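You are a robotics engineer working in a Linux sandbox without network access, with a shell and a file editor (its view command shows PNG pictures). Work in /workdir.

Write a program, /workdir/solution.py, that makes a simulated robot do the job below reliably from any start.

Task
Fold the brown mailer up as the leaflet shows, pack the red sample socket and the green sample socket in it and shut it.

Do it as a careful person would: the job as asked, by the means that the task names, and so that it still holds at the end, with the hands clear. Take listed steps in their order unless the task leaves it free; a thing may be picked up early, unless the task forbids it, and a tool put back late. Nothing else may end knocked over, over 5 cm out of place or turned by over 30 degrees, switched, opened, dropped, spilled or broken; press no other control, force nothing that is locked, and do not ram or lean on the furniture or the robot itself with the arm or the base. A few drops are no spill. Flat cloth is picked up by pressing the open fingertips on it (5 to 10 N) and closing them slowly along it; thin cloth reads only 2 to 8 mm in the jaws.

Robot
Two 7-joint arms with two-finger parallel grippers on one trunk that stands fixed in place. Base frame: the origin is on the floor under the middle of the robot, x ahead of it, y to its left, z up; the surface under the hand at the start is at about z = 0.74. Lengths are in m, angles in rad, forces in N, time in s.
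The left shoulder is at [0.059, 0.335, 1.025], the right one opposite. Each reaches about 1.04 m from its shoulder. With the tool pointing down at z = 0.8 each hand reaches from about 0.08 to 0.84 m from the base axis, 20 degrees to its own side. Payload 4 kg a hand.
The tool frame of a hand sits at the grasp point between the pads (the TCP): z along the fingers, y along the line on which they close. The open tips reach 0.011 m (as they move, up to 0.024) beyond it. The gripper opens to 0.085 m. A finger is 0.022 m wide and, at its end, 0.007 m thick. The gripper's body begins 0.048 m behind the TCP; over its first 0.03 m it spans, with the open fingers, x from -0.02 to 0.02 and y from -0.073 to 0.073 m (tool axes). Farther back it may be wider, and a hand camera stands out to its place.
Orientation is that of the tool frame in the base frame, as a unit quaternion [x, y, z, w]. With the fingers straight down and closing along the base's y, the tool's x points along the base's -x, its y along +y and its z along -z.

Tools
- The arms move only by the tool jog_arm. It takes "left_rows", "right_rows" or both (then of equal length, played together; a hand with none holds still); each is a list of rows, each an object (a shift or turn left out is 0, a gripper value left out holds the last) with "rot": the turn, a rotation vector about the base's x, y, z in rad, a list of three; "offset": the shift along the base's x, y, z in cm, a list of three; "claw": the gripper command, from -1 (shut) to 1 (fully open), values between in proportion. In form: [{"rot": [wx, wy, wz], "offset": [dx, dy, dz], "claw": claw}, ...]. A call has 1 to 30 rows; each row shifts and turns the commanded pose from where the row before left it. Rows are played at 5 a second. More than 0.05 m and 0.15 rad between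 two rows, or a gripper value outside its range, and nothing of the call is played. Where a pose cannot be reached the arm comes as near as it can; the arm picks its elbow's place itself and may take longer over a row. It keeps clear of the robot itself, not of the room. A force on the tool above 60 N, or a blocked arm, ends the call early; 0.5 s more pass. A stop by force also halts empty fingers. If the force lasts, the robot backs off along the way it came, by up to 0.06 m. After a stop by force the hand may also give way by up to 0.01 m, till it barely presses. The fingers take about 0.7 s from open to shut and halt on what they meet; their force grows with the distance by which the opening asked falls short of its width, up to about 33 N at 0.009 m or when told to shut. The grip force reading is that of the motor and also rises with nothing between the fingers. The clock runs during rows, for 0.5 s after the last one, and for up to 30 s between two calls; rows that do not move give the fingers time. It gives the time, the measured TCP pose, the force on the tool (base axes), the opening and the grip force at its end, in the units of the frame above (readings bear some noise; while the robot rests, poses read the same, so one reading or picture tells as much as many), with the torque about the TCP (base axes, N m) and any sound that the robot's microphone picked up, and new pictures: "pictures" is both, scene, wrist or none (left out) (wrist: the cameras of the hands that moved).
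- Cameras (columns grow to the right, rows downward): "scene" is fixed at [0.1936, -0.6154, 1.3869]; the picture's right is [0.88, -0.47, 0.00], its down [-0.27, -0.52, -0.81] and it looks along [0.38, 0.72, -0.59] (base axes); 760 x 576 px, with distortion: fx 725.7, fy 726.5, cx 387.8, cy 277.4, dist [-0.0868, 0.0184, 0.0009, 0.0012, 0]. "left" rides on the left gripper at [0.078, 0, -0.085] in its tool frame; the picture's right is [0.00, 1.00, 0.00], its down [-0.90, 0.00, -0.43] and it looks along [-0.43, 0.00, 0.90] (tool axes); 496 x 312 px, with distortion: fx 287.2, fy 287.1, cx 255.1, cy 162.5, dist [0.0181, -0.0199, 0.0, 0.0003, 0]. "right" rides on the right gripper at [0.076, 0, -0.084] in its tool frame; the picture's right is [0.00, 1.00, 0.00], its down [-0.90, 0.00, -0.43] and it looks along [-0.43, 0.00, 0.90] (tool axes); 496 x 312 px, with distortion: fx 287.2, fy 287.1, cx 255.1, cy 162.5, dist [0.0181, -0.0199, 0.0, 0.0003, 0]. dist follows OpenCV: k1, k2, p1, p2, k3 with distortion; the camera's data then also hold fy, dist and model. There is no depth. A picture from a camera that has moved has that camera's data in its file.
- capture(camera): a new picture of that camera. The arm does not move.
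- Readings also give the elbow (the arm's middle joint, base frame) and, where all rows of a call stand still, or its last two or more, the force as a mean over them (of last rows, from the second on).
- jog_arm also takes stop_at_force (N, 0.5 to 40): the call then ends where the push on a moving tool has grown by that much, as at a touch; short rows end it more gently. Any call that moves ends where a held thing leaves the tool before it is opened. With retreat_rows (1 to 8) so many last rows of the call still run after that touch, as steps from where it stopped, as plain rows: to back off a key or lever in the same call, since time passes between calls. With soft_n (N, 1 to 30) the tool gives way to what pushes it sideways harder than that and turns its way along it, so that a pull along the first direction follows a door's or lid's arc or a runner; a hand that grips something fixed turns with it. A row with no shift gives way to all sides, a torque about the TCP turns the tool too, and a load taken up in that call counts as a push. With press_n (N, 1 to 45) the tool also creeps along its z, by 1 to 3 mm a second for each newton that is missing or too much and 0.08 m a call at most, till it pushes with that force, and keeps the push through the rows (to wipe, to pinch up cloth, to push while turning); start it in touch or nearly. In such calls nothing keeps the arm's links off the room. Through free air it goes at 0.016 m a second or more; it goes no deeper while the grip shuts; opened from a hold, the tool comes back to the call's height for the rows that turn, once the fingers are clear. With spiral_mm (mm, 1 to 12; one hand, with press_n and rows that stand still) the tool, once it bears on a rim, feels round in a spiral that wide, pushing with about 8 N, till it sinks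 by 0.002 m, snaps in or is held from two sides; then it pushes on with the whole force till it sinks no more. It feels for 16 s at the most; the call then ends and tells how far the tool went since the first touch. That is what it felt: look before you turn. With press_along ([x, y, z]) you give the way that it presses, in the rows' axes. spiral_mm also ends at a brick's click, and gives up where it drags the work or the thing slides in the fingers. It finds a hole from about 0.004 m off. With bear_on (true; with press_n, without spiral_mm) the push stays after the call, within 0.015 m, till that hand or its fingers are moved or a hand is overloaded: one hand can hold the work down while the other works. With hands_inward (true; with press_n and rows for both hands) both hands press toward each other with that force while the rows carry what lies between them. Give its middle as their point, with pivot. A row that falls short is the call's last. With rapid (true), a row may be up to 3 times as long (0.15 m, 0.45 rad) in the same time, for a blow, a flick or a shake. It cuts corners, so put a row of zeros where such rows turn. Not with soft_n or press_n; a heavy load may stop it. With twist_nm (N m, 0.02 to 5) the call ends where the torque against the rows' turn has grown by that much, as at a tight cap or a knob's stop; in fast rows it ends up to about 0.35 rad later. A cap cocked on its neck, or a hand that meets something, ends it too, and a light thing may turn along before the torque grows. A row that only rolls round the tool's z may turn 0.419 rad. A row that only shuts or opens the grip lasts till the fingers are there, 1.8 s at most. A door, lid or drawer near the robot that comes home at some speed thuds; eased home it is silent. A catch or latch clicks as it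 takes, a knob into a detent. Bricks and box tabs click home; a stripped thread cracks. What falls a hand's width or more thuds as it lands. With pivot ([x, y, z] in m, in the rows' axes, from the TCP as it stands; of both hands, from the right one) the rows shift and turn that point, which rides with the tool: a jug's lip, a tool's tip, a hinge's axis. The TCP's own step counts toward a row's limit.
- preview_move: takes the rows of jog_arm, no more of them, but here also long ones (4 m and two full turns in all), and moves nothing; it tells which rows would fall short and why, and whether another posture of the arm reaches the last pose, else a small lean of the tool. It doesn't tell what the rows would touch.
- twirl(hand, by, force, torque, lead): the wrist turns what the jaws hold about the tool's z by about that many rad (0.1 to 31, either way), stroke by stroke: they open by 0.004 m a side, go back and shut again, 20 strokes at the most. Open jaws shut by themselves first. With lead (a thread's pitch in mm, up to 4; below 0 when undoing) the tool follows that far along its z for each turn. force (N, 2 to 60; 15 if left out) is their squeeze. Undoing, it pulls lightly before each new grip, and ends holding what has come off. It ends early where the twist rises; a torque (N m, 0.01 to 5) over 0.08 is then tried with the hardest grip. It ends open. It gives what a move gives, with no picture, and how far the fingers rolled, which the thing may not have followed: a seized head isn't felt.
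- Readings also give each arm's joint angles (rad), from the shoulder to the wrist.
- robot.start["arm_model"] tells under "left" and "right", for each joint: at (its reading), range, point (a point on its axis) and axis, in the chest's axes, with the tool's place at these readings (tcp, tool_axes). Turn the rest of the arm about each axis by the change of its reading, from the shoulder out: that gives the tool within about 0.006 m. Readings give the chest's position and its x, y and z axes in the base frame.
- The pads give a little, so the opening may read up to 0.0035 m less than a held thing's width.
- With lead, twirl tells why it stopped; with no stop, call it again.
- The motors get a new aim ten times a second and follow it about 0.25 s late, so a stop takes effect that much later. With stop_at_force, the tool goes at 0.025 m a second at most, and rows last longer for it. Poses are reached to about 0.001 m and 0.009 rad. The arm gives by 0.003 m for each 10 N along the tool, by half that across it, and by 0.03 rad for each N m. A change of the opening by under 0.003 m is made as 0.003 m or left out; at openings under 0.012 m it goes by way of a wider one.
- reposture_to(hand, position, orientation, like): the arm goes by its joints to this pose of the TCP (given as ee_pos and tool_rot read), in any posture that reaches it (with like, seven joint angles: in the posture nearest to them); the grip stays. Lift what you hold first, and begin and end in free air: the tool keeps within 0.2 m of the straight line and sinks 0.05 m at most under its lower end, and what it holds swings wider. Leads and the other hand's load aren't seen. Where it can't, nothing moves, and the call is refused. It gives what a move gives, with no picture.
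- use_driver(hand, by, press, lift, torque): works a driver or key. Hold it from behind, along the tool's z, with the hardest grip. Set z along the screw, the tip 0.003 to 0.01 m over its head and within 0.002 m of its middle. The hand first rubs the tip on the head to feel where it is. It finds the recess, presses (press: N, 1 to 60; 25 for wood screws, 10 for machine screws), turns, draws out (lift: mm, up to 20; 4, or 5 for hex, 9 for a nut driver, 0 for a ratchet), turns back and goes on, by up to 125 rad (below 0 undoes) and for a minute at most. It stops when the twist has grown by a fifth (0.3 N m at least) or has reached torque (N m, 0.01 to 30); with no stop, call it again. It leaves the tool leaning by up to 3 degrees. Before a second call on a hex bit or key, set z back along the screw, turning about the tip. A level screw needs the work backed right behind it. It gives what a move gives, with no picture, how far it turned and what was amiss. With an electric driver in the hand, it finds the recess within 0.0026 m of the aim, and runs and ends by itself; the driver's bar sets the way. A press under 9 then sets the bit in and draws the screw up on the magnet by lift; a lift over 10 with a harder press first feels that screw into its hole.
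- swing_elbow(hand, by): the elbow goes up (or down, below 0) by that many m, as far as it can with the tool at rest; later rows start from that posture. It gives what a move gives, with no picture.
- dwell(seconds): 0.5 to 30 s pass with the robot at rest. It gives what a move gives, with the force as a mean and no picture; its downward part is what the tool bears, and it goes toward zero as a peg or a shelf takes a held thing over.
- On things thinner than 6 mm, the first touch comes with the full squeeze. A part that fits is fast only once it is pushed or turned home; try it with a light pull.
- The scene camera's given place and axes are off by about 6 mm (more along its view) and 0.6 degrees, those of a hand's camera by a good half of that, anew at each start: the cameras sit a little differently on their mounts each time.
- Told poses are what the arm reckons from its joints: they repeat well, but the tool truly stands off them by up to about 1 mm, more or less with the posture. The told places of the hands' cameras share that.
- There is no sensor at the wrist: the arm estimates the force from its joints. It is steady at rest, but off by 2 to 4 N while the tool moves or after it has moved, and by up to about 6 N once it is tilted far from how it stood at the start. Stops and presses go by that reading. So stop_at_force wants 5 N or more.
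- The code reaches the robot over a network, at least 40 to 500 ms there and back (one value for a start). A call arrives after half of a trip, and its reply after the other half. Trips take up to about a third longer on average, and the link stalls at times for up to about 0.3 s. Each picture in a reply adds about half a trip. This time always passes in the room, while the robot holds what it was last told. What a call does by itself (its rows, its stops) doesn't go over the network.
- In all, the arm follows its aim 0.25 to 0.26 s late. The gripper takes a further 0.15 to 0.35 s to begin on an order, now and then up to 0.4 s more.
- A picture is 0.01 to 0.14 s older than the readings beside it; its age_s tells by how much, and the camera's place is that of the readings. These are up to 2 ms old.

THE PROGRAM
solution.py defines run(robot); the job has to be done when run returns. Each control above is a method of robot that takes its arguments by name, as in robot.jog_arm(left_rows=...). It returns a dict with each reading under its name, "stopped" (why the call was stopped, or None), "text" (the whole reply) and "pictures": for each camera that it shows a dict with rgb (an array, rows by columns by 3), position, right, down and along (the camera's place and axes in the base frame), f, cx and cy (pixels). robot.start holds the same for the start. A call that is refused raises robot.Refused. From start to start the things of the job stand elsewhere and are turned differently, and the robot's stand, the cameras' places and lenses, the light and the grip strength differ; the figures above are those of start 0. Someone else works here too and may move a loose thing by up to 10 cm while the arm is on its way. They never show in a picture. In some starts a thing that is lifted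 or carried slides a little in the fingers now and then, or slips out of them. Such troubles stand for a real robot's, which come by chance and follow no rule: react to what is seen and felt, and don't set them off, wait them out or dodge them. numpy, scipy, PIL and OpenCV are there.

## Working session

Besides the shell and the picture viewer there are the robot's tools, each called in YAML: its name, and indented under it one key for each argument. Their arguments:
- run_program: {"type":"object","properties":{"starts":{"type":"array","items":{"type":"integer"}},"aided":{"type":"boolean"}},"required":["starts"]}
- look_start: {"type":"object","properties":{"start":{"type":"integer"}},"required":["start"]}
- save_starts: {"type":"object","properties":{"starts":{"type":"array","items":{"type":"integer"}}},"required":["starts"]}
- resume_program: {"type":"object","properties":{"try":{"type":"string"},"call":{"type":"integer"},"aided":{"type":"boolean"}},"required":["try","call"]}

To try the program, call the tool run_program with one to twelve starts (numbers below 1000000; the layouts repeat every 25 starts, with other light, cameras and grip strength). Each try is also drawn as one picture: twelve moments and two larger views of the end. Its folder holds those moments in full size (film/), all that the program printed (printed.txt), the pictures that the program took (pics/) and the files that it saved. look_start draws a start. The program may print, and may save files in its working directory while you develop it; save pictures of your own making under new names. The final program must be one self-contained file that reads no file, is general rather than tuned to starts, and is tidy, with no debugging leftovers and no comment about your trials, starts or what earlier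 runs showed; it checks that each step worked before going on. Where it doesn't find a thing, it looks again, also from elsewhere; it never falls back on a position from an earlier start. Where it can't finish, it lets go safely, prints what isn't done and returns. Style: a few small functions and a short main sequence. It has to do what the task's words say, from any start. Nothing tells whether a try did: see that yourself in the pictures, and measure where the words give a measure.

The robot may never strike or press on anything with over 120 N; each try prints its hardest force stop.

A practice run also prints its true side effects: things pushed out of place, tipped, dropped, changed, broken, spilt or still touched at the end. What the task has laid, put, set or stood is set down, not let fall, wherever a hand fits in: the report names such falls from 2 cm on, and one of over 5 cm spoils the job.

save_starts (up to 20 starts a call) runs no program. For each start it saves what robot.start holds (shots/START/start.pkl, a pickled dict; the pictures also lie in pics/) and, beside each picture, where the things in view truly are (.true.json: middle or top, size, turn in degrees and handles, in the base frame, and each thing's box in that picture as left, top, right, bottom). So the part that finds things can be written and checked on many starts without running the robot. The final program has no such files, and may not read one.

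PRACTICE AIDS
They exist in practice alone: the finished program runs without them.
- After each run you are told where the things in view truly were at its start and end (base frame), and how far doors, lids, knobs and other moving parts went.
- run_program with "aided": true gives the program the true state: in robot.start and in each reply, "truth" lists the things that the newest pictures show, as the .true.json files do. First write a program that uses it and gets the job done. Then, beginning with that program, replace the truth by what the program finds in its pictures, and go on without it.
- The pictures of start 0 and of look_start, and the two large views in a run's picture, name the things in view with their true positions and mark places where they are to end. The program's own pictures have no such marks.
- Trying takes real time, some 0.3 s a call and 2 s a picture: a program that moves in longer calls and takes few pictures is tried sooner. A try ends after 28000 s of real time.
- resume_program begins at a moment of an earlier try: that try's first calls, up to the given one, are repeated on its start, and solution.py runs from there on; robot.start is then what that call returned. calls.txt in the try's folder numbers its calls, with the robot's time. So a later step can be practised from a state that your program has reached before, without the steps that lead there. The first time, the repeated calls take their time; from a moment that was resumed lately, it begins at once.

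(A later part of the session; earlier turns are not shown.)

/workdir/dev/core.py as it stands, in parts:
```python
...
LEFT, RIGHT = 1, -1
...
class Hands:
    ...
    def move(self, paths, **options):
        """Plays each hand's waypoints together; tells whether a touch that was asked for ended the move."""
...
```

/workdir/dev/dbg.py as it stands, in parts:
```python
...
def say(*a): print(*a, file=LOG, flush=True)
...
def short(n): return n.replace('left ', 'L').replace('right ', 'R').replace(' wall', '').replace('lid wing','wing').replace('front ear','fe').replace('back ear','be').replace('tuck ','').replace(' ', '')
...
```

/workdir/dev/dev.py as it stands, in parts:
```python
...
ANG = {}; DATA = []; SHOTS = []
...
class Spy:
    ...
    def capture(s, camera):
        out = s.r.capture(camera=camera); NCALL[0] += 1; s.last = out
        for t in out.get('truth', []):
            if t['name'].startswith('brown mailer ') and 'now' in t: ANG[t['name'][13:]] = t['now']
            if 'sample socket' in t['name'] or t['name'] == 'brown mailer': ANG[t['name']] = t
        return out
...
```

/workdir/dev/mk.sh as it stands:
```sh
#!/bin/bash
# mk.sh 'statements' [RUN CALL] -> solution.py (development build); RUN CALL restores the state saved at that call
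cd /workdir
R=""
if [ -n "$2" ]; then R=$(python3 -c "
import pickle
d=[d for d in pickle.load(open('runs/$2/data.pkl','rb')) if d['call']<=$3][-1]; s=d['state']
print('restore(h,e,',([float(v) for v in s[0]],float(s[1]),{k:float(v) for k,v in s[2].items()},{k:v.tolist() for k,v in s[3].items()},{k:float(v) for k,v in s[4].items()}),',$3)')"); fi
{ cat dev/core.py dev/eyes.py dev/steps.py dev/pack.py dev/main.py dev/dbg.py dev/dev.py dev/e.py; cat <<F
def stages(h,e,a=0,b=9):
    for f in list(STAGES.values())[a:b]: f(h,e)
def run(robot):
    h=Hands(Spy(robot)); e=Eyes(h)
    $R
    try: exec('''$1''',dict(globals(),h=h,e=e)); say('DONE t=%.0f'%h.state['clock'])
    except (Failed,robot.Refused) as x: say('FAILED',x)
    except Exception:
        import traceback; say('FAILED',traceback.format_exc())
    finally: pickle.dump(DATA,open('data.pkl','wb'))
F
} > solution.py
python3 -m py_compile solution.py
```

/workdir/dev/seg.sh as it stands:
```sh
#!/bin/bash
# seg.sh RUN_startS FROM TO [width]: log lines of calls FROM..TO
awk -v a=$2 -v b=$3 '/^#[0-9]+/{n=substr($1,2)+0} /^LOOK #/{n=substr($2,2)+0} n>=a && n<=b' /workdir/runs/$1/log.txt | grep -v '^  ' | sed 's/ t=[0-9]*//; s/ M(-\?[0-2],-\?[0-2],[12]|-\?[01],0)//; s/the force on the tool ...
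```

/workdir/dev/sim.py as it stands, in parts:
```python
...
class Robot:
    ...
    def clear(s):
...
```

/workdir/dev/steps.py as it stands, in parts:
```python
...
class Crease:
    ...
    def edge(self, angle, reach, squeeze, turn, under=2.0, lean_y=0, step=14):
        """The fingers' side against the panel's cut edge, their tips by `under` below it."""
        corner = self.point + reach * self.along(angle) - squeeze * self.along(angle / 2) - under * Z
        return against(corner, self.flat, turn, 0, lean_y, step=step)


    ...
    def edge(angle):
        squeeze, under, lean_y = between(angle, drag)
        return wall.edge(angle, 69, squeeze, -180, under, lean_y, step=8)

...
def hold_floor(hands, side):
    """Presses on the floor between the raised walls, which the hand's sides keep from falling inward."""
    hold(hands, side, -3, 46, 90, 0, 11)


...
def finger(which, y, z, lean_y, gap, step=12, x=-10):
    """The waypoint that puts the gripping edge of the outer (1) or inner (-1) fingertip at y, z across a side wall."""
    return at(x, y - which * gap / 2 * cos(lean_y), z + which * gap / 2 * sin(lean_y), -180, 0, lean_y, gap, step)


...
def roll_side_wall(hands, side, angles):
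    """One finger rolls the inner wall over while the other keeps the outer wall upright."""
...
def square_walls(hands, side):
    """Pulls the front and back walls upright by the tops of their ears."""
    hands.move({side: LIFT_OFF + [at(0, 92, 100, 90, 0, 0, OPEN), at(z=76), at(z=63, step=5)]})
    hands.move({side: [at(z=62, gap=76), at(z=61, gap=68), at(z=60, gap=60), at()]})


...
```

```bash
cd /workdir; cat dev/sheet.py; cat > dev/e.py <<'E'
def snap(h, *cams):
    for c in cams: h.robot.capture(camera=c)
    say('   ', ' '.join(f'{short(k)}={v:.0f}' for k, v in sorted(ANG.items()) if not isinstance(v, dict) and abs(v) > 3)); ANG.clear()
def slow(h, side, path, *cams):
    for w in path:
        h.move({side: [w]}); snap(h, *cams)
def exp(h, e):
    s = LEFT
    hold_floor(h, -s); roll_side_wall(h, s, e.angles); snap(h, 'left', 'right')
    h.move({s: [finger(1, 100, 48, 40, 64, 8)]}); square_walls(h, -s); snap(h, 'left', 'right')
    slow(h, s, [finger(1, *row, 8) for row in ((97, 44, 30, 58), (97, 40, 28, 44), (97, 35, 19, 37), (97, 29, 13, 35))], 'left', 'right')
E
dev/mk.sh 'exp(h,e)' 039_start138 147
```

```text
import sys,glob,pickle,cv2,numpy as np
# sheet.py [run] cams cols scale [from:to]
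run=sys.argv[1]; run=sorted(glob.glob('runs/*'))[int(run)] if run.startswith('-') else glob.glob(f'runs/{int(run):03d}_*')[0]
cams=sys.argv[2].split(','); cols=int(sys.argv[3]); sc=float(sys.argv[4])
fs=[f for f in sorted(glob.glob(run+'/pics/*.png')) if any(f.endswith('_'+c+'.png') for c in cams) and '/000_' not in f]
if len(sys.argv)>5: fs=eval('fs['+sys.argv[5]+']') if ':' in sys.argv[5] else [fs[int(i)] for i in sys.argv[5].split(',')]
ims=[]
for f in fs:
    im=cv2.imread(f); H=int(312*sc); W=int(496*sc)
    k=min(H/im.shape[0],W/im.shape[1]); im=cv2.resize(im,None,fx=k,fy=k,interpolation=cv2.INTER_AREA if k<1 else cv2.INTER_CUBIC)
    o=np.zeros((H,W,3),np.uint8); o[:im.shape[0],:im.shape[1]]=im[:H,:W]
    cv2.putText(o,f.split('/')[-1][:-4],(4,16),0,0.5,(0,0,255),2); ims.append(o)
while len(ims)%cols: ims.append(ims[0]*0)
cv2.imwrite('v/a.png',np.vstack([np.hstack(ims[i:i+cols]) for i in range(0,len(ims),cols)]))
print(run,len(fs))
```

resume_program:
  try: "039_start138"
  call: 147
  aided: true

```text
start 138: the program ran to its end; ended at 420 s after 25 calls; force stops 0; side effects: sample box right front ear is still touched; sample box right back ear is still touched; sample box left side is still touched; sample box left inner is still touched; picture: runs/040_start138/film.png
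truly, at the start (base frame, m): brown mailer middle [0.484, -0.017, 0.741], turned -120.0 degrees; red sample socket middle [0.67, 0.194, 0.768], turned -81.0 degrees; brown mailer inside top [0.488, -0.019, 0.743], turned -120.0 degrees; green sample socket middle [0.593, -0.279, 0.768], turned 131.0 degrees; brown mailer left front ear middle [0.466, 0.126, 0.741], turned to -0.0 degrees (shut 90.0, open 0.0); brown mailer right inner wall middle [0.383, -0.192, 0.741], turned to 0.0 degrees (shut 90.0, open 0.0); brown mailer right wall top middle [0.401, -0.16, 0.741], turned to 0.0 degrees (shut 90.0, open 0.0); socket lid middle [0.589, -0.282, 0.794], turned to -0.0 degrees (shut 0.0, open 115.0); brown mailer right outer wall middle [0.42, -0.127, 0.741], turned to -0.0 degrees (shut 90.0, open 0.0); brown mailer front wall middle [0.408, 0.027, 0.741], turned to 0.0 degrees (shut 90.0, open 0.0); brown mailer right back ear middle [0.503, -0.159, 0.741], turned to 0.0 degrees (shut 90.0, open 0.0); brown mailer left outer wall middle [0.548, 0.094, 0.741], turned to -0.0 degrees (shut 90.0, open 0.0); brown mailer left wall top middle [0.567, 0.127, 0.741], turned to 0.0 degrees (shut 90.0, open 0.0); brown mailer left inner wall middle [0.586, 0.159, 0.741], turned to 0.0 degrees (shut 90.0, open 0.0); brown mailer right front ear middle [0.352, -0.072, 0.741], turned to -0.0 degrees (shut 90.0, open 0.0); caged glass middle [0.513, -0.395, 0.794], turned 0.0 degrees
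truly, at the end (base frame, m): brown mailer middle [0.49, -0.019, 0.741], turned -98.0 degrees; brown mailer inside top [0.494, -0.019, 0.743], turned -98.0 degrees; green sample socket middle [0.593, -0.279, 0.768], turned 131.0 degrees; brown mailer left wall top middle [0.502, 0.072, 0.812], turned to 68.4 degrees (shut 90.0, open 0.0); brown mailer left inner wall middle [0.497, 0.036, 0.812], turned to 25.7 degrees (shut 90.0, open 0.0); brown mailer left outer wall middle [0.502, 0.075, 0.776], turned to 88.4 degrees (shut 90.0, open 0.0); brown mailer right front ear middle [0.449, -0.104, 0.773], turned to 88.6 degrees (shut 90.0, open 0.0); brown mailer left front ear middle [0.474, 0.074, 0.773], turned to 89.6 degrees (shut 90.0, open 0.0); brown mailer right back ear middle [0.512, -0.116, 0.778], turned to 82.3 degrees (shut 90.0, open 0.0); brown mailer right outer wall middle [0.473, -0.138, 0.763], turned to 38.4 degrees (shut 90.0, open 0.0); brown mailer right wall top middle [0.469, -0.167, 0.787], turned to 1.2 degrees (shut 90.0, open 0.0); brown mailer right inner wall middle [0.466, -0.192, 0.814], turned to 8.5 degrees (shut 90.0, open 0.0); brown mailer right lid wing middle [0.55, -0.135, 0.861], turned to -0.8 degrees (shut 90.0, open 0.0); brown mailer front wall middle [0.438, -0.012, 0.776], turned to 92.5 degrees (shut 90.0, open 0.0); brown mailer back wall middle [0.549, -0.027, 0.776], turned to 80.7 degrees (shut 90.0, open 0.0); brown mailer lid middle [0.564, -0.029, 0.861], turned to -1.8 degrees (shut 90.0, open 0.0)
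truly, parts that move: brown mailer left front ear turns from 90 (shut) to 0 (open) degrees: -0 at the start, -0.1 to 146 on the way, 89.6 at the end; brown mailer right inner wall turns from 90 (shut) to 0 (open) degrees: 0 at the start, 0 to 24.1 on the way, 8.5 at the end; brown mailer right wall top turns from 90 (shut) to 0 (open) degrees: 0 at the start, -0.1 to 13.5 on the way, 1.2 at the end; socket lid turns from 0 (shut) to 115 (open) degrees: -0 at the start, -0 to -0 on the way, -0 at the end; brown mailer right outer wall turns from 90 (shut) to 0 (open) degrees: -0 at the start, -0.1 to 77.3 on the way, 38.4 at the end; brown mailer front wall turns from 90 (shut) to 0 (open) degrees: 0 at the start, 0 to 133.8 on the way, 92.5 at the end; brown mailer right back ear turns from 90 (shut) to 0 (open) degrees: 0 at the start, -0.3 to 140.9 on the way, 82.3 at the end; brown mailer left outer wall turns from 90 (shut) to 0 (open) degrees: -0 at the start, -0 to 93.1 on the way, 88.4 at the end
```

```bash
cd /workdir; cut -c1-170 runs/040_start138/log.txt | sed 's/ t=[0-9]*//'; python3 dev/sheet.py 40 left,right 4 0.8 0,1,2,3,6,7,10,11
```

```text
#149  r(-3,39,5) F(-6,4,31) j28,-136 M(-1,1,1|-0,0) back=72 front=76 Lbe=82 Lfe=85 Louter=39 Rbe=82 Rfe=86 Rinner=8 Router=39 
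#151 side_wal l(-10,120,91) F(0,-1,1) j49,140 M(-1,1,1|-0,0) Lbe=88 Lfe=88 Linner=13 Louter=86 Lwalltop=5 
#152 side_wal l(-10,71,60) F(1,-0,3) j44,128 M(-1,1,1|-0,0) Lbe=103 Lfe=103 Linner=26 Louter=93 Lwalltop=60 
#153 wait M(-1,1,1|-0,0) 
    back=70 front=76 Lbe=103 Lfe=103 Linner=26 Louter=93 Lwalltop=60 Rbe=82 Rfe=86 Router=39
#156  l(-8,75,69) F(-0,-0,3) j43,136 M(-1,1,1|-0,0) Lbe=92 Lfe=91 Linner=19 Louter=90 Lwalltop=51 
#157 e_walls r(2,92,70) F(-0,1,10) j44,-140 o87.4 M(-0,-0,1|-0,0) Lfe=89 Rfe=88 
#158 e_walls r(0,92,65) F(-1,1,8) j45,-140 M(-0,-0,1|-0,0) Lbe=89 
    Lbe=89 Lfe=90 Linner=19 Louter=90 Lwalltop=51 Rbe=83 Rfe=89 Rinner=8 Router=38
#161  l(-9,71,59) F(1,-1,3) j44,128 M(-0,-0,1|-0,0) Linner=26 Lwalltop=65 
    Lbe=91 Lfe=90 Linner=26 Louter=90 Lwalltop=65 Rbe=82 Rfe=89 Rinner=8 Router=38
#164  l(-9,72,59) F(-1,-7,14) j45,128 o52.6 M(-0,-0,1|-0,0) Lwalltop=68 
    Lbe=89 Lfe=90 Linner=26 Louter=88 Lwalltop=68 Rbe=82 Rfe=89 Rinner=8 Router=38
#167  l(-9,73,63) F(-7,-0,37) j49,124 o49.1 M(-0,-0,1|-0,0) 
    Lbe=89 Lfe=90 Linner=26 Louter=88 Lwalltop=69 Rbe=82 Rfe=89 Rinner=8 Router=38
#170  l(-9,73,64) F(-13,6,57) j52,121 o47.2 M(1,-0,1|-0,0) 
    Lbe=89 Lfe=90 Linner=26 Louter=88 Lwalltop=68 Rbe=82 Rfe=89 Rinner=8 Router=38
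DONE
runs/040_start138 8
```

View /workdir/v/a.png

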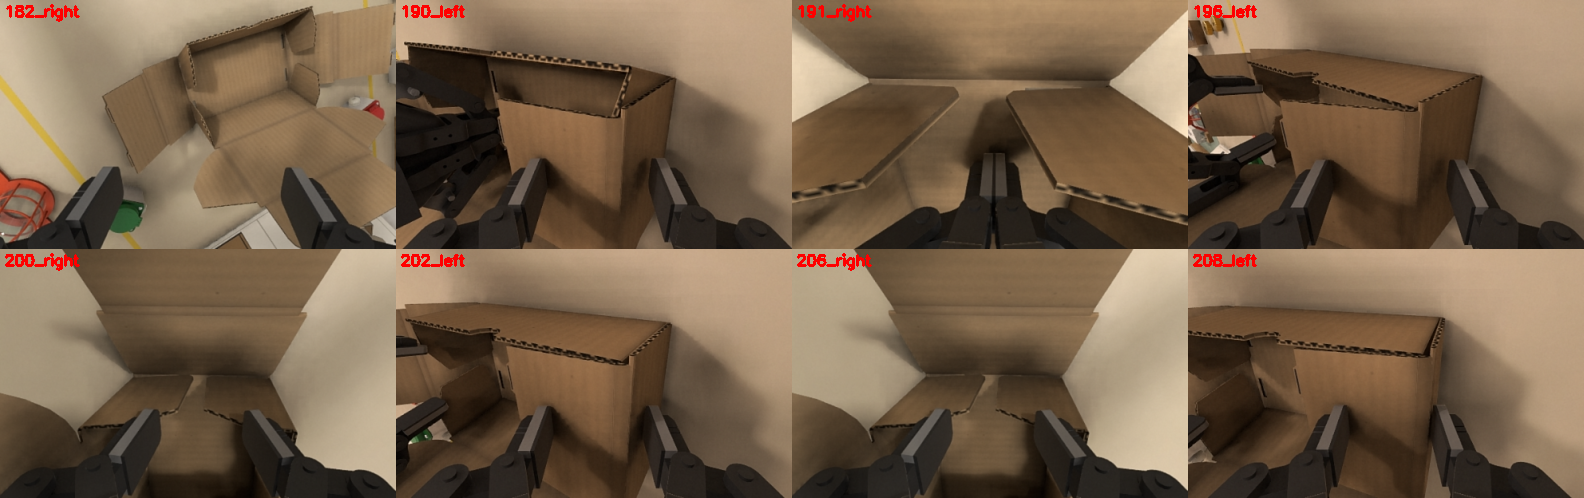

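```bash
cd /workdir
dev/seg.sh 039_start136 203 256 140; dev/seg.sh 039_start139 172 186 140;  dev/seg.sh 039_start148 169 183 140; for r in 136 138 139 148; do grep -E "^  truth" runs/039_start$r/log.txt | grep -oE "(back|front)=[0-9]+" | paste -sd' '; done
```

```text
LOOK #203 raise L (425,25,1) e(1,-0,-0.9) mis0.008 flap=-9/1 Louter=38/? Lwalltop=8/1
#205  r(0,47,4) F(-7,3,31) j25,-136 Louter=39 
#207 side_wal l(-9,119,90) F(3,-1,1) j69,104 front=75 Lbe=88 Lfe=88 Linner=13 Louter=86 Lwalltop=5 
#208 side_wal l(-9,72,58) F(0,0,3) j69,91 Lbe=104 Lfe=102 Linner=28 Louter=93 Lwalltop=62 
#209 wait 
#210 first_si l(-9,76,68) F(1,0,1) j65,98 Lbe=92 Lfe=91 Linner=20 Louter=89 Lwalltop=52 
#211 e_walls r(5,99,68) F(-1,2,10) j42,-138 o87.7 Lbe=89 
#212 e_walls r(5,99,66) F(-0,2,13) j42,-138 Rwing=-3 
#213 _side_wa l(-9,81,16) F(1,-1,1) j85,81 front=84 Linner=69 Lwalltop=90 
#214 _side_wa l(-8,91,19) F(3,-2,2) j86,81 o9.6 Linner=110 Lwalltop=70 
#215 grip28 l(-9,92,19) F(0,0,1) j85,81 Linner=106 Lwalltop=73 
#216 _side_wa l(-2,89,99) F(-0,1,0) j91,85 
#217 grip0 l(-2,89,98) F(-0,1,0) j91,85 
#218 _side_wa l(-2,89,79) F(1,1,1) j90,84 
#219 _side_wa l(-2,88,71) F(-4,3,26) j89,84 Linner=90 Lwalltop=90 heard: click, click
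#220 wait 
#221 _side_wa l(-2,90,79) F(-0,1,1) j90,84 
#222 _side_wa l(-2,89,119) F(2,1,1) j92,86 
#223 first_si r(3,98,67) F(0,0,5) j43,-138 o57.3 
#224 grip85 r(3,100,75) F(0,-0,2) j43,-138 M(8,-3,1|5,0) Rfe=79 Router=33 
#225 first_si r(3,99,119) F(-1,0,2) j50,-137 M(8,-3,1|5,0) 
#226  l(-8,151,248) F(1,-0,0) j89,85 r(-8,157,249) F(-2,-0,-1) j56,-37 M(8,-3,1|5,0) lid=-2 
#229  l(-8,151,249) F(0,-1,1) j58,-48 r(-7,158,248) F(0,-0,1) j77,93 M(8,-3,1|5,0) 
LOOK #231 lock_first L (434,22,5) e(1,-0,-0.5) mis0.008
#232 second_s l(-4,90,21) F(1,-1,-0) j76,84 M(-0,5,1|1,0) back=87 front=87 
#233 grip0 l(-4,90,20) F(1,-1,-0) j76,84 o9.6 M(-2,-0,33|-0,19) 
#234 side_wal r(-8,127,89) F(0,-1,-1) j62,114 M(-3,1,33|-0,20) Rbe=86 Rfe=86 Router=62 
#235 side_wal r(-6,85,65) F(-1,12,13) j61,103 o63.6 M(-0,4,27|1,16) Rbe=95 Rfe=94 Rinner=9 Router=90 Rwalltop=52 
#236 wait M(-0,5,26|1,15) Rbe=98 Rfe=97 
#237 _side_wa r(-5,103,33) F(-6,34,43) j79,92 o28.9 M(1,17,1|1,0) Rbe=148 Rfe=119 Rinner=7 Rwalltop=60 
#238 _side_wa r(-5,95,32) F(1,0,26) j78,92 M(1,14,1|-0,0) Rbe=90 Rfe=90 
#239 grip28 r(-3,106,40) F(-0,14,7) j78,93 o25.5 M(1,11,5|1,2) Rbe=103 Rfe=96 Rwalltop=55 
#240 _side_wa r(-2,98,98) F(-2,3,0) j85,97 M(0,1,34|1,20) Rbe=90 Rfe=90 Rwalltop=32 
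#241 grip0 r(-1,97,98) F(-1,-1,0) j85,97 M(-1,0,33|1,19) Rbe=88 Rfe=88 Router=79 
#242 _side_wa r(-1,97,79) F(-1,1,4) j83,96 M(-2,1,31|-0,18) Rbe=90 Rfe=90 Router=90 
#243 _side_wa r(1,102,65) F(-1,10,13) j81,96 M(-0,3,23|1,14) Linner=92 Lwalltop=88 Rbe=94 Rfe=93 
#244 wait M(-0,4,23|-0,13) Rbe=97 Rfe=95 
#245 _side_wa r(-1,97,79) F(-0,3,4) j83,96 M(-2,1,31|-0,19) Rbe=90 Rfe=90 
#246 _side_wa r(-15,103,62) F(1,15,14) j80,92 M(-4,4,23|-1,13) Rbe=98 Rfe=96 
#247 wait M(-4,5,22|-1,13) Linner=95 Lwalltop=86 Rbe=103 Rfe=100 
#248 _side_wa r(-19,98,79) F(2,4,1) j82,93 M(-5,1,32|-1,19) Rbe=90 Rfe=90 
#249 _side_wa r(18,102,61) F(-4,12,13) j82,99 M(6,5,23|3,14) Rbe=97 Rfe=96 
#250 wait M(6,6,23|3,13) Rbe=100 Rfe=98 
#251 _side_wa r(17,98,79) F(-1,1,0) j83,99 M(3,1,33|2,19) Rbe=90 Rfe=90 
#252 _side_wa r(17,97,119) F(-1,2,0) j87,101 M(-1,0,34|1,20) Rbe=88 Rfe=87 Rwing=-1 Router=74 
#253 grip30 l(-4,91,21) F(0,-1,1) j76,84 M(-1,10,30|1,18) Lwalltop=84 Router=67 
#254 second_s l(-4,91,120) F(1,-1,-1) j81,85 M(-6,29,2|3,0) Router=61 
#255  l(-8,151,249) F(1,-2,-0) j87,78 r(-8,158,248) F(1,0,-1) j82,98 M(-7,30,1|4,0) 
LOOK #172 raise L (435,61,-3) e(1,0,0.2) Louter=39/? Linner=2/10
#174  r(-8,41,4) F(-5,6,26) j27,-139 Louter=38 
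#175 down r(-8,41,4) F(-6,8,32) j27,-139 
#177 side_wal l(-7,117,93) F(2,2,0) j62,122 Lfe=88 Linner=14 Louter=86 Lwalltop=5 
#178 side_wal l(-6,70,61) F(2,-0,3) j59,108 Lbe=104 Lfe=103 Linner=30 Louter=93 Lwalltop=56 
#179 wait 
#180 first_si l(-7,74,69) F(3,1,2) j56,116 Lbe=92 Lfe=92 Linner=22 Louter=90 Lwalltop=48 
#181 e_walls r(-4,93,68) F(-0,1,10) j43,-144 Lfe=89 Rfe=88 
#182 e_walls r(-4,93,63) F(-2,1,7) j44,-144 Lbe=89 
#183 _side_wa l(-6,78,17) F(1,-0,1) j73,92 front=91 Linner=57 Lwalltop=98 
#184 _side_wa l(-6,89,20) F(2,-3,-0) j73,93 o9.2 Linner=110 Lwalltop=70 
#185 grip28 l(-6,90,22) F(2,-1,-1) j74,94 Linner=99 
#186 _side_wa l(2,88,102) F(1,1,-0) j81,99 M(0,4,7|1,3) Lbe=86 Linner=60 Louter=51 Lwalltop=51 Router=35 
LOOK #169 raise L (503,-78,1) e(1,-0,0.1) Louter=39/?
#171  r(-1,40,4) F(-5,5,29) j31,-108 Louter=39 
#173 side_wal l(-12,121,90) F(1,-0,1) j45,111 Lbe=88 Lfe=88 Linner=12 Louter=86 Lwalltop=5 
#174 side_wal l(-12,73,58) F(2,0,5) j47,101 Lbe=109 Lfe=108 Linner=27 Louter=94 Lwalltop=59 
#175 wait 
#176 first_si l(-13,77,68) F(1,-2,2) j41,105 Lbe=97 Lfe=96 Linner=19 Louter=91 Lwalltop=49 
#177 e_walls r(4,93,69) F(0,3,12) j43,-115 Lbe=94 Lfe=92 
#180  r(11,92,65) F(1,1,10) j41,-116 Lbe=90 Lfe=90 
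#180  r(11,92,65) F(1,1,10) j41,-116 
#180 e_walls r(11,92,65) F(1,1,10) j41,-116 
#181 _side_wa l(-10,80,17) F(-0,1,1) j72,98 front=82 Linner=86 Lwalltop=72 
#182 _side_wa l(-10,90,21) F(1,-3,-1) j72,98 o9.4 Linner=111 Lwalltop=69 
#183 grip28 l(-11,91,21) F(-2,-3,-1) j72,98 Linner=104 Louter=89 Lwalltop=66 
front=78 front=88
front=77
front=76
front=78
```

```bash
cd /workdir && wc -l dev/*.py
```

```text
    13 dev/cam.py
   215 dev/core.py
   156 dev/core_v2.py
    44 dev/dbg.py
    68 dev/dev.py
    11 dev/e.py
    20 dev/e1.py
    24 dev/e2.py
    29 dev/e3.py
    18 dev/e4.py
   340 dev/eyes.py
    23 dev/kin.py
     7 dev/lay.py
    77 dev/lib0.py
    19 dev/loc.py
    87 dev/main.py
     9 dev/mkformed.py
    38 dev/off.py
    83 dev/pack.py
    15 dev/sheet.py
   203 dev/sim.py
   322 dev/steps.py
   151 dev/steps_v1.py
   239 dev/steps_v2.py
    79 dev/x.py
  2290 total
```

```bash
cd /workdir && cat dev/core.py
```

```text
import cv2
import numpy as np
from scipy.ndimage import binary_fill_holes
from scipy.spatial.transform import Rotation

LEFT, RIGHT = 1, -1
NAME = {LEFT: "left", RIGHT: "right"}
FIELDS = ("x", "y", "z", "turn", "lean_x", "lean_y", "gap")
OPEN = 85.0
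X, Y, Z = np.eye(3)
SHOULDER = np.array([59.0, 335.0, 1025.0])


class Failed(Exception):
    """A step did not work."""


def sin(degrees):
    return np.sin(np.radians(degrees))


def cos(degrees):
    return np.cos(np.radians(degrees))


def spin(degrees):
    return Rotation.from_euler("z", degrees, degrees=True)


def attitude(turn, lean_x, lean_y):
    """Fingers down, the camera's side turned from x, the wrist leaning toward x and y."""
    lean = Rotation.from_rotvec([-lean_y, lean_x, 0], degrees=True)
    return lean * spin(turn) * Rotation.from_quat([1, 0, 0, 0])


def finger_length(gap):
    """How far the fingertips stand beyond the TCP at this opening."""
    return np.sqrt(57.5 ** 2 - (gap / 2 - 5.5) ** 2) - 33


def at(x=None, y=None, z=None, turn=None, lean_x=None, lean_y=None, gap=None, step=45):
    """A waypoint of the fingertips; what is left out stays. step is mm a row."""
    return np.array([x, y, z, turn, lean_x, lean_y, gap, step], float)


def against(point, normal, turn, lean_x, lean_y, gap=0, step=12):
    """The waypoint at which the fingertips' corner touches a face at this point."""
    axes = attitude(turn, lean_x, lean_y).as_matrix()[:, :2]
    facing = np.asarray(normal, float) @ axes
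    tip = point + axes @ (np.clip(3 * facing, -1, 1) * [11, gap / 2 + 6.6])
    return at(*tip, turn, lean_x, lean_y, gap, step)


class Hands:
    """Moves both hands in the mailer's frame, with y counted toward each hand's own side."""

    def __init__(self, robot):
        self.robot = robot
        self.state = dict(robot.start)
        self.origin = np.array([400.0, 0.0, 740.0])
        self.yaw = 0.0
        self.heard = ""
        self.gap = {side: self.opening(side) for side in NAME}
        self.aim = {side: self.measured(side) for side in NAME}
        self.heading = {side: -side * 180.0 for side in NAME}

    def measured(self, side):
        return (np.array(self.state[NAME[side] + "_ee_pos"]) * 1000,
                Rotation.from_quat(self.state[NAME[side] + "_tool_rot"]))

    def opening(self, side):
        return self.state[NAME[side] + "_opening"] * 1000

    def force(self, side):
        return spin(-self.yaw).apply(self.state[NAME[side] + "_ft_force"]) * [1, side, 1]

    def local(self, point, side=LEFT):
        """A point of the base frame in the mailer's frame."""
        return spin(-self.yaw).apply(point - self.origin) * [1, side, 1]

    def span(self, side, x, y):
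        """How far a place on the mailer lies from a shoulder, seen from above."""
        return np.linalg.norm((self.local(SHOULDER * [1, side, 1], side) - [x, y, 0])[:2])

    def to_base(self, side, pose):
        x, y, z, turn, lean_x, lean_y, gap = pose
        tool = spin(self.yaw) * attitude(side * turn, lean_x, side * lean_y)
        tip = self.origin + spin(self.yaw).apply([x, side * y, z])
        return tip - tool.apply([0, 0, finger_length(gap)]), tool

    def from_base(self, side, tcp, tool, gap):
        tip = self.local(tcp + tool.apply([0, 0, finger_length(gap)]), side)
        tool = spin(-self.yaw) * tool
        up = tool.apply([0, 0, -1])
        lean_x, lean_y = np.degrees(up[:2] / np.sinc(np.arccos(np.clip(up[2], -1, 1)) / np.pi))
        turn = (attitude(0, lean_x, lean_y).inv() * tool).as_rotvec(degrees=True)[2]
        last = self.heading[side] - self.yaw
        turn = last + (-turn - last + 180) % 360 - 180
        return np.array([*tip, side * turn, lean_x, side * lean_y, gap])

    def tip(self, side):
        return self.from_base(side, *self.measured(side), self.opening(side))

    def within_reach(self, side, pose):
        """Leans the hand as far as it takes to keep the wrist at a distance that the arm can span."""
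        pose = pose.copy()
        for _ in range(40):
            tcp, tool = self.to_base(side, pose)
            arm = tcp - tool.apply([0, 0, 310]) - SHOULDER * [1, side, 1]
            span = np.linalg.norm(arm)
            if 265 < span < 715:
                break
            outward = spin(-self.yaw).apply(arm)[:2] * [1, side] / np.linalg.norm(arm[:2])
            pose[4:6] += outward * np.sign(500 - span)
        return pose

    def rows(self, side, path):
        pose = self.from_base(side, *self.aim[side], self.gap[side])
        tcp, tool = self.aim[side]
        rows = []
        for waypoint in path:
            goal = self.within_reach(side, np.where(np.isnan(waypoint[:7]), pose, waypoint[:7]))
            change = goal - pose
            swing = np.linalg.norm(change[4:6]) + abs(change[3])
            count = int(np.ceil(max(np.linalg.norm(change[:3]) / waypoint[7], swing / 8.3, abs(change[6]) / 20, 1)))
            for i in range(1, count + 1):
                next_tcp, next_tool = self.to_base(side, pose + change * i / count)
                rows.append({"offset": list((next_tcp - tcp) / 10),
                             "rot": list((next_tool * tool.inv()).as_rotvec()),
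                             "claw": float(np.clip((pose[6] + change[6] * i / count) / OPEN * 2 - 1, -1, 1))})
                tcp, tool = next_tcp, next_tool
            pose = goal
        self.aim[side], self.gap[side] = (tcp, tool), pose[6]
        self.heading[side] = side * pose[3] + self.yaw
        return rows

    def note(self, reply):
        self.state.update(reply)
        self.heard += reply["text"]

    def move(self, paths, **options):
        """Plays each hand's waypoints together; tells whether a touch that was asked for ended the move."""
        rows = {side: self.rows(side, path) for side, path in paths.items()}
        count = max(map(len, rows.values()))
        for first in range(0, count, 30):
            batch = {NAME[side] + "_rows": (own + [{}] * count)[first:min(first + 30, count)]
                     for side, own in rows.items()}
            self.note(self.robot.jog_arm(**batch, **options))
            stopped = self.state["stopped"]
            if stopped or "out of reach" in self.state["text"]:
                self.settle(*NAME)
                if stopped and "left the tool" in stopped:
                    return self.move({side: self.remainder(side, path) for side, path in paths.items()}, **options)
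                if stopped and options:
                    return True
                raise Failed(stopped or "a hand cannot reach its place")
        return False

    def remainder(self, side, path):
        """The waypoints that still lie ahead of a hand that was stopped on its way."""
        places = [self.tip(side)[:3]]
        for waypoint in path:
            places.append(np.where(np.isnan(waypoint[:3]), places[-1], waypoint[:3]))
        return path[np.argmin(np.linalg.norm(places[1:] - places[0], axis=1)):]

    def back_off(self):
        """Loosens the grip of the hands that are down at the work and draws them back along their fingers."""
        self.settle(*NAME)
        low = [side for side in NAME if self.tip(side)[2] < 215]
        for side in low:
            self.grip(side, min(self.opening(side) + 16, OPEN))
        for side in low:
            tip = self.tip(side)
            back = attitude(*tip[3:6]).apply([0, 0, -1])
            self.move({side: [at(*tip[:3] + 110 * back, step=20)]})

    def grip(self, side, gap):
        """Opens or shuts the fingers where they are and tells their opening once they have stopped."""
        self.gap[side] = gap
        for _ in range(3):
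            before = self.opening(side)
            self.note(self.robot.jog_arm(**{NAME[side] + "_rows": [{"claw": gap / OPEN * 2 - 1}]}))
            if self.state["stopped"]:
                self.settle(*NAME)
            if self.opening(side) > gap - 4 and (before < gap or self.opening(side) < before - 2):
                break
        return self.opening(side)

    def bear_down(self, side, force):
        """Deepens a hand's press until it bears on the work with this force."""
        for _ in range(3):
            missing = force - self.force(side)[2]
            if missing < 4:
                return
            depth = self.from_base(side, *self.aim[side], self.gap[side])[2]
            self.move({side: [at(z=depth - min(missing / 1.7, 10), step=6)]})
        if self.force(side)[2] < force / 2:
            raise Failed("the hand found nothing to press on")

    def ready(self):
        """Brings both arms to the same posture above the table, elbows out and cameras toward the robot."""
        posture = np.radians([-12, 26, -48, 84, 20, 80, 142])
        for side in sorted(NAME, key=lambda side: -side * self.aim[side][0][1]):
            if np.abs(self.state[NAME[side] + "_joint angles"] - posture).max() > 0.8:
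                self.note(self.robot.reposture_to(hand=NAME[side], position=[0.45, side * 0.2, 1.05],
                                                  orientation=[0, 1, 0, 0], like=list(posture)))
        self.settle(*NAME)

    def settle(self, *sides):
        """Takes the measured pose of hands that are free as their aim."""
        for side in sides:
            self.aim[side] = self.measured(side)

    def wait(self, seconds):
        self.note(self.robot.dwell(seconds=seconds))
```

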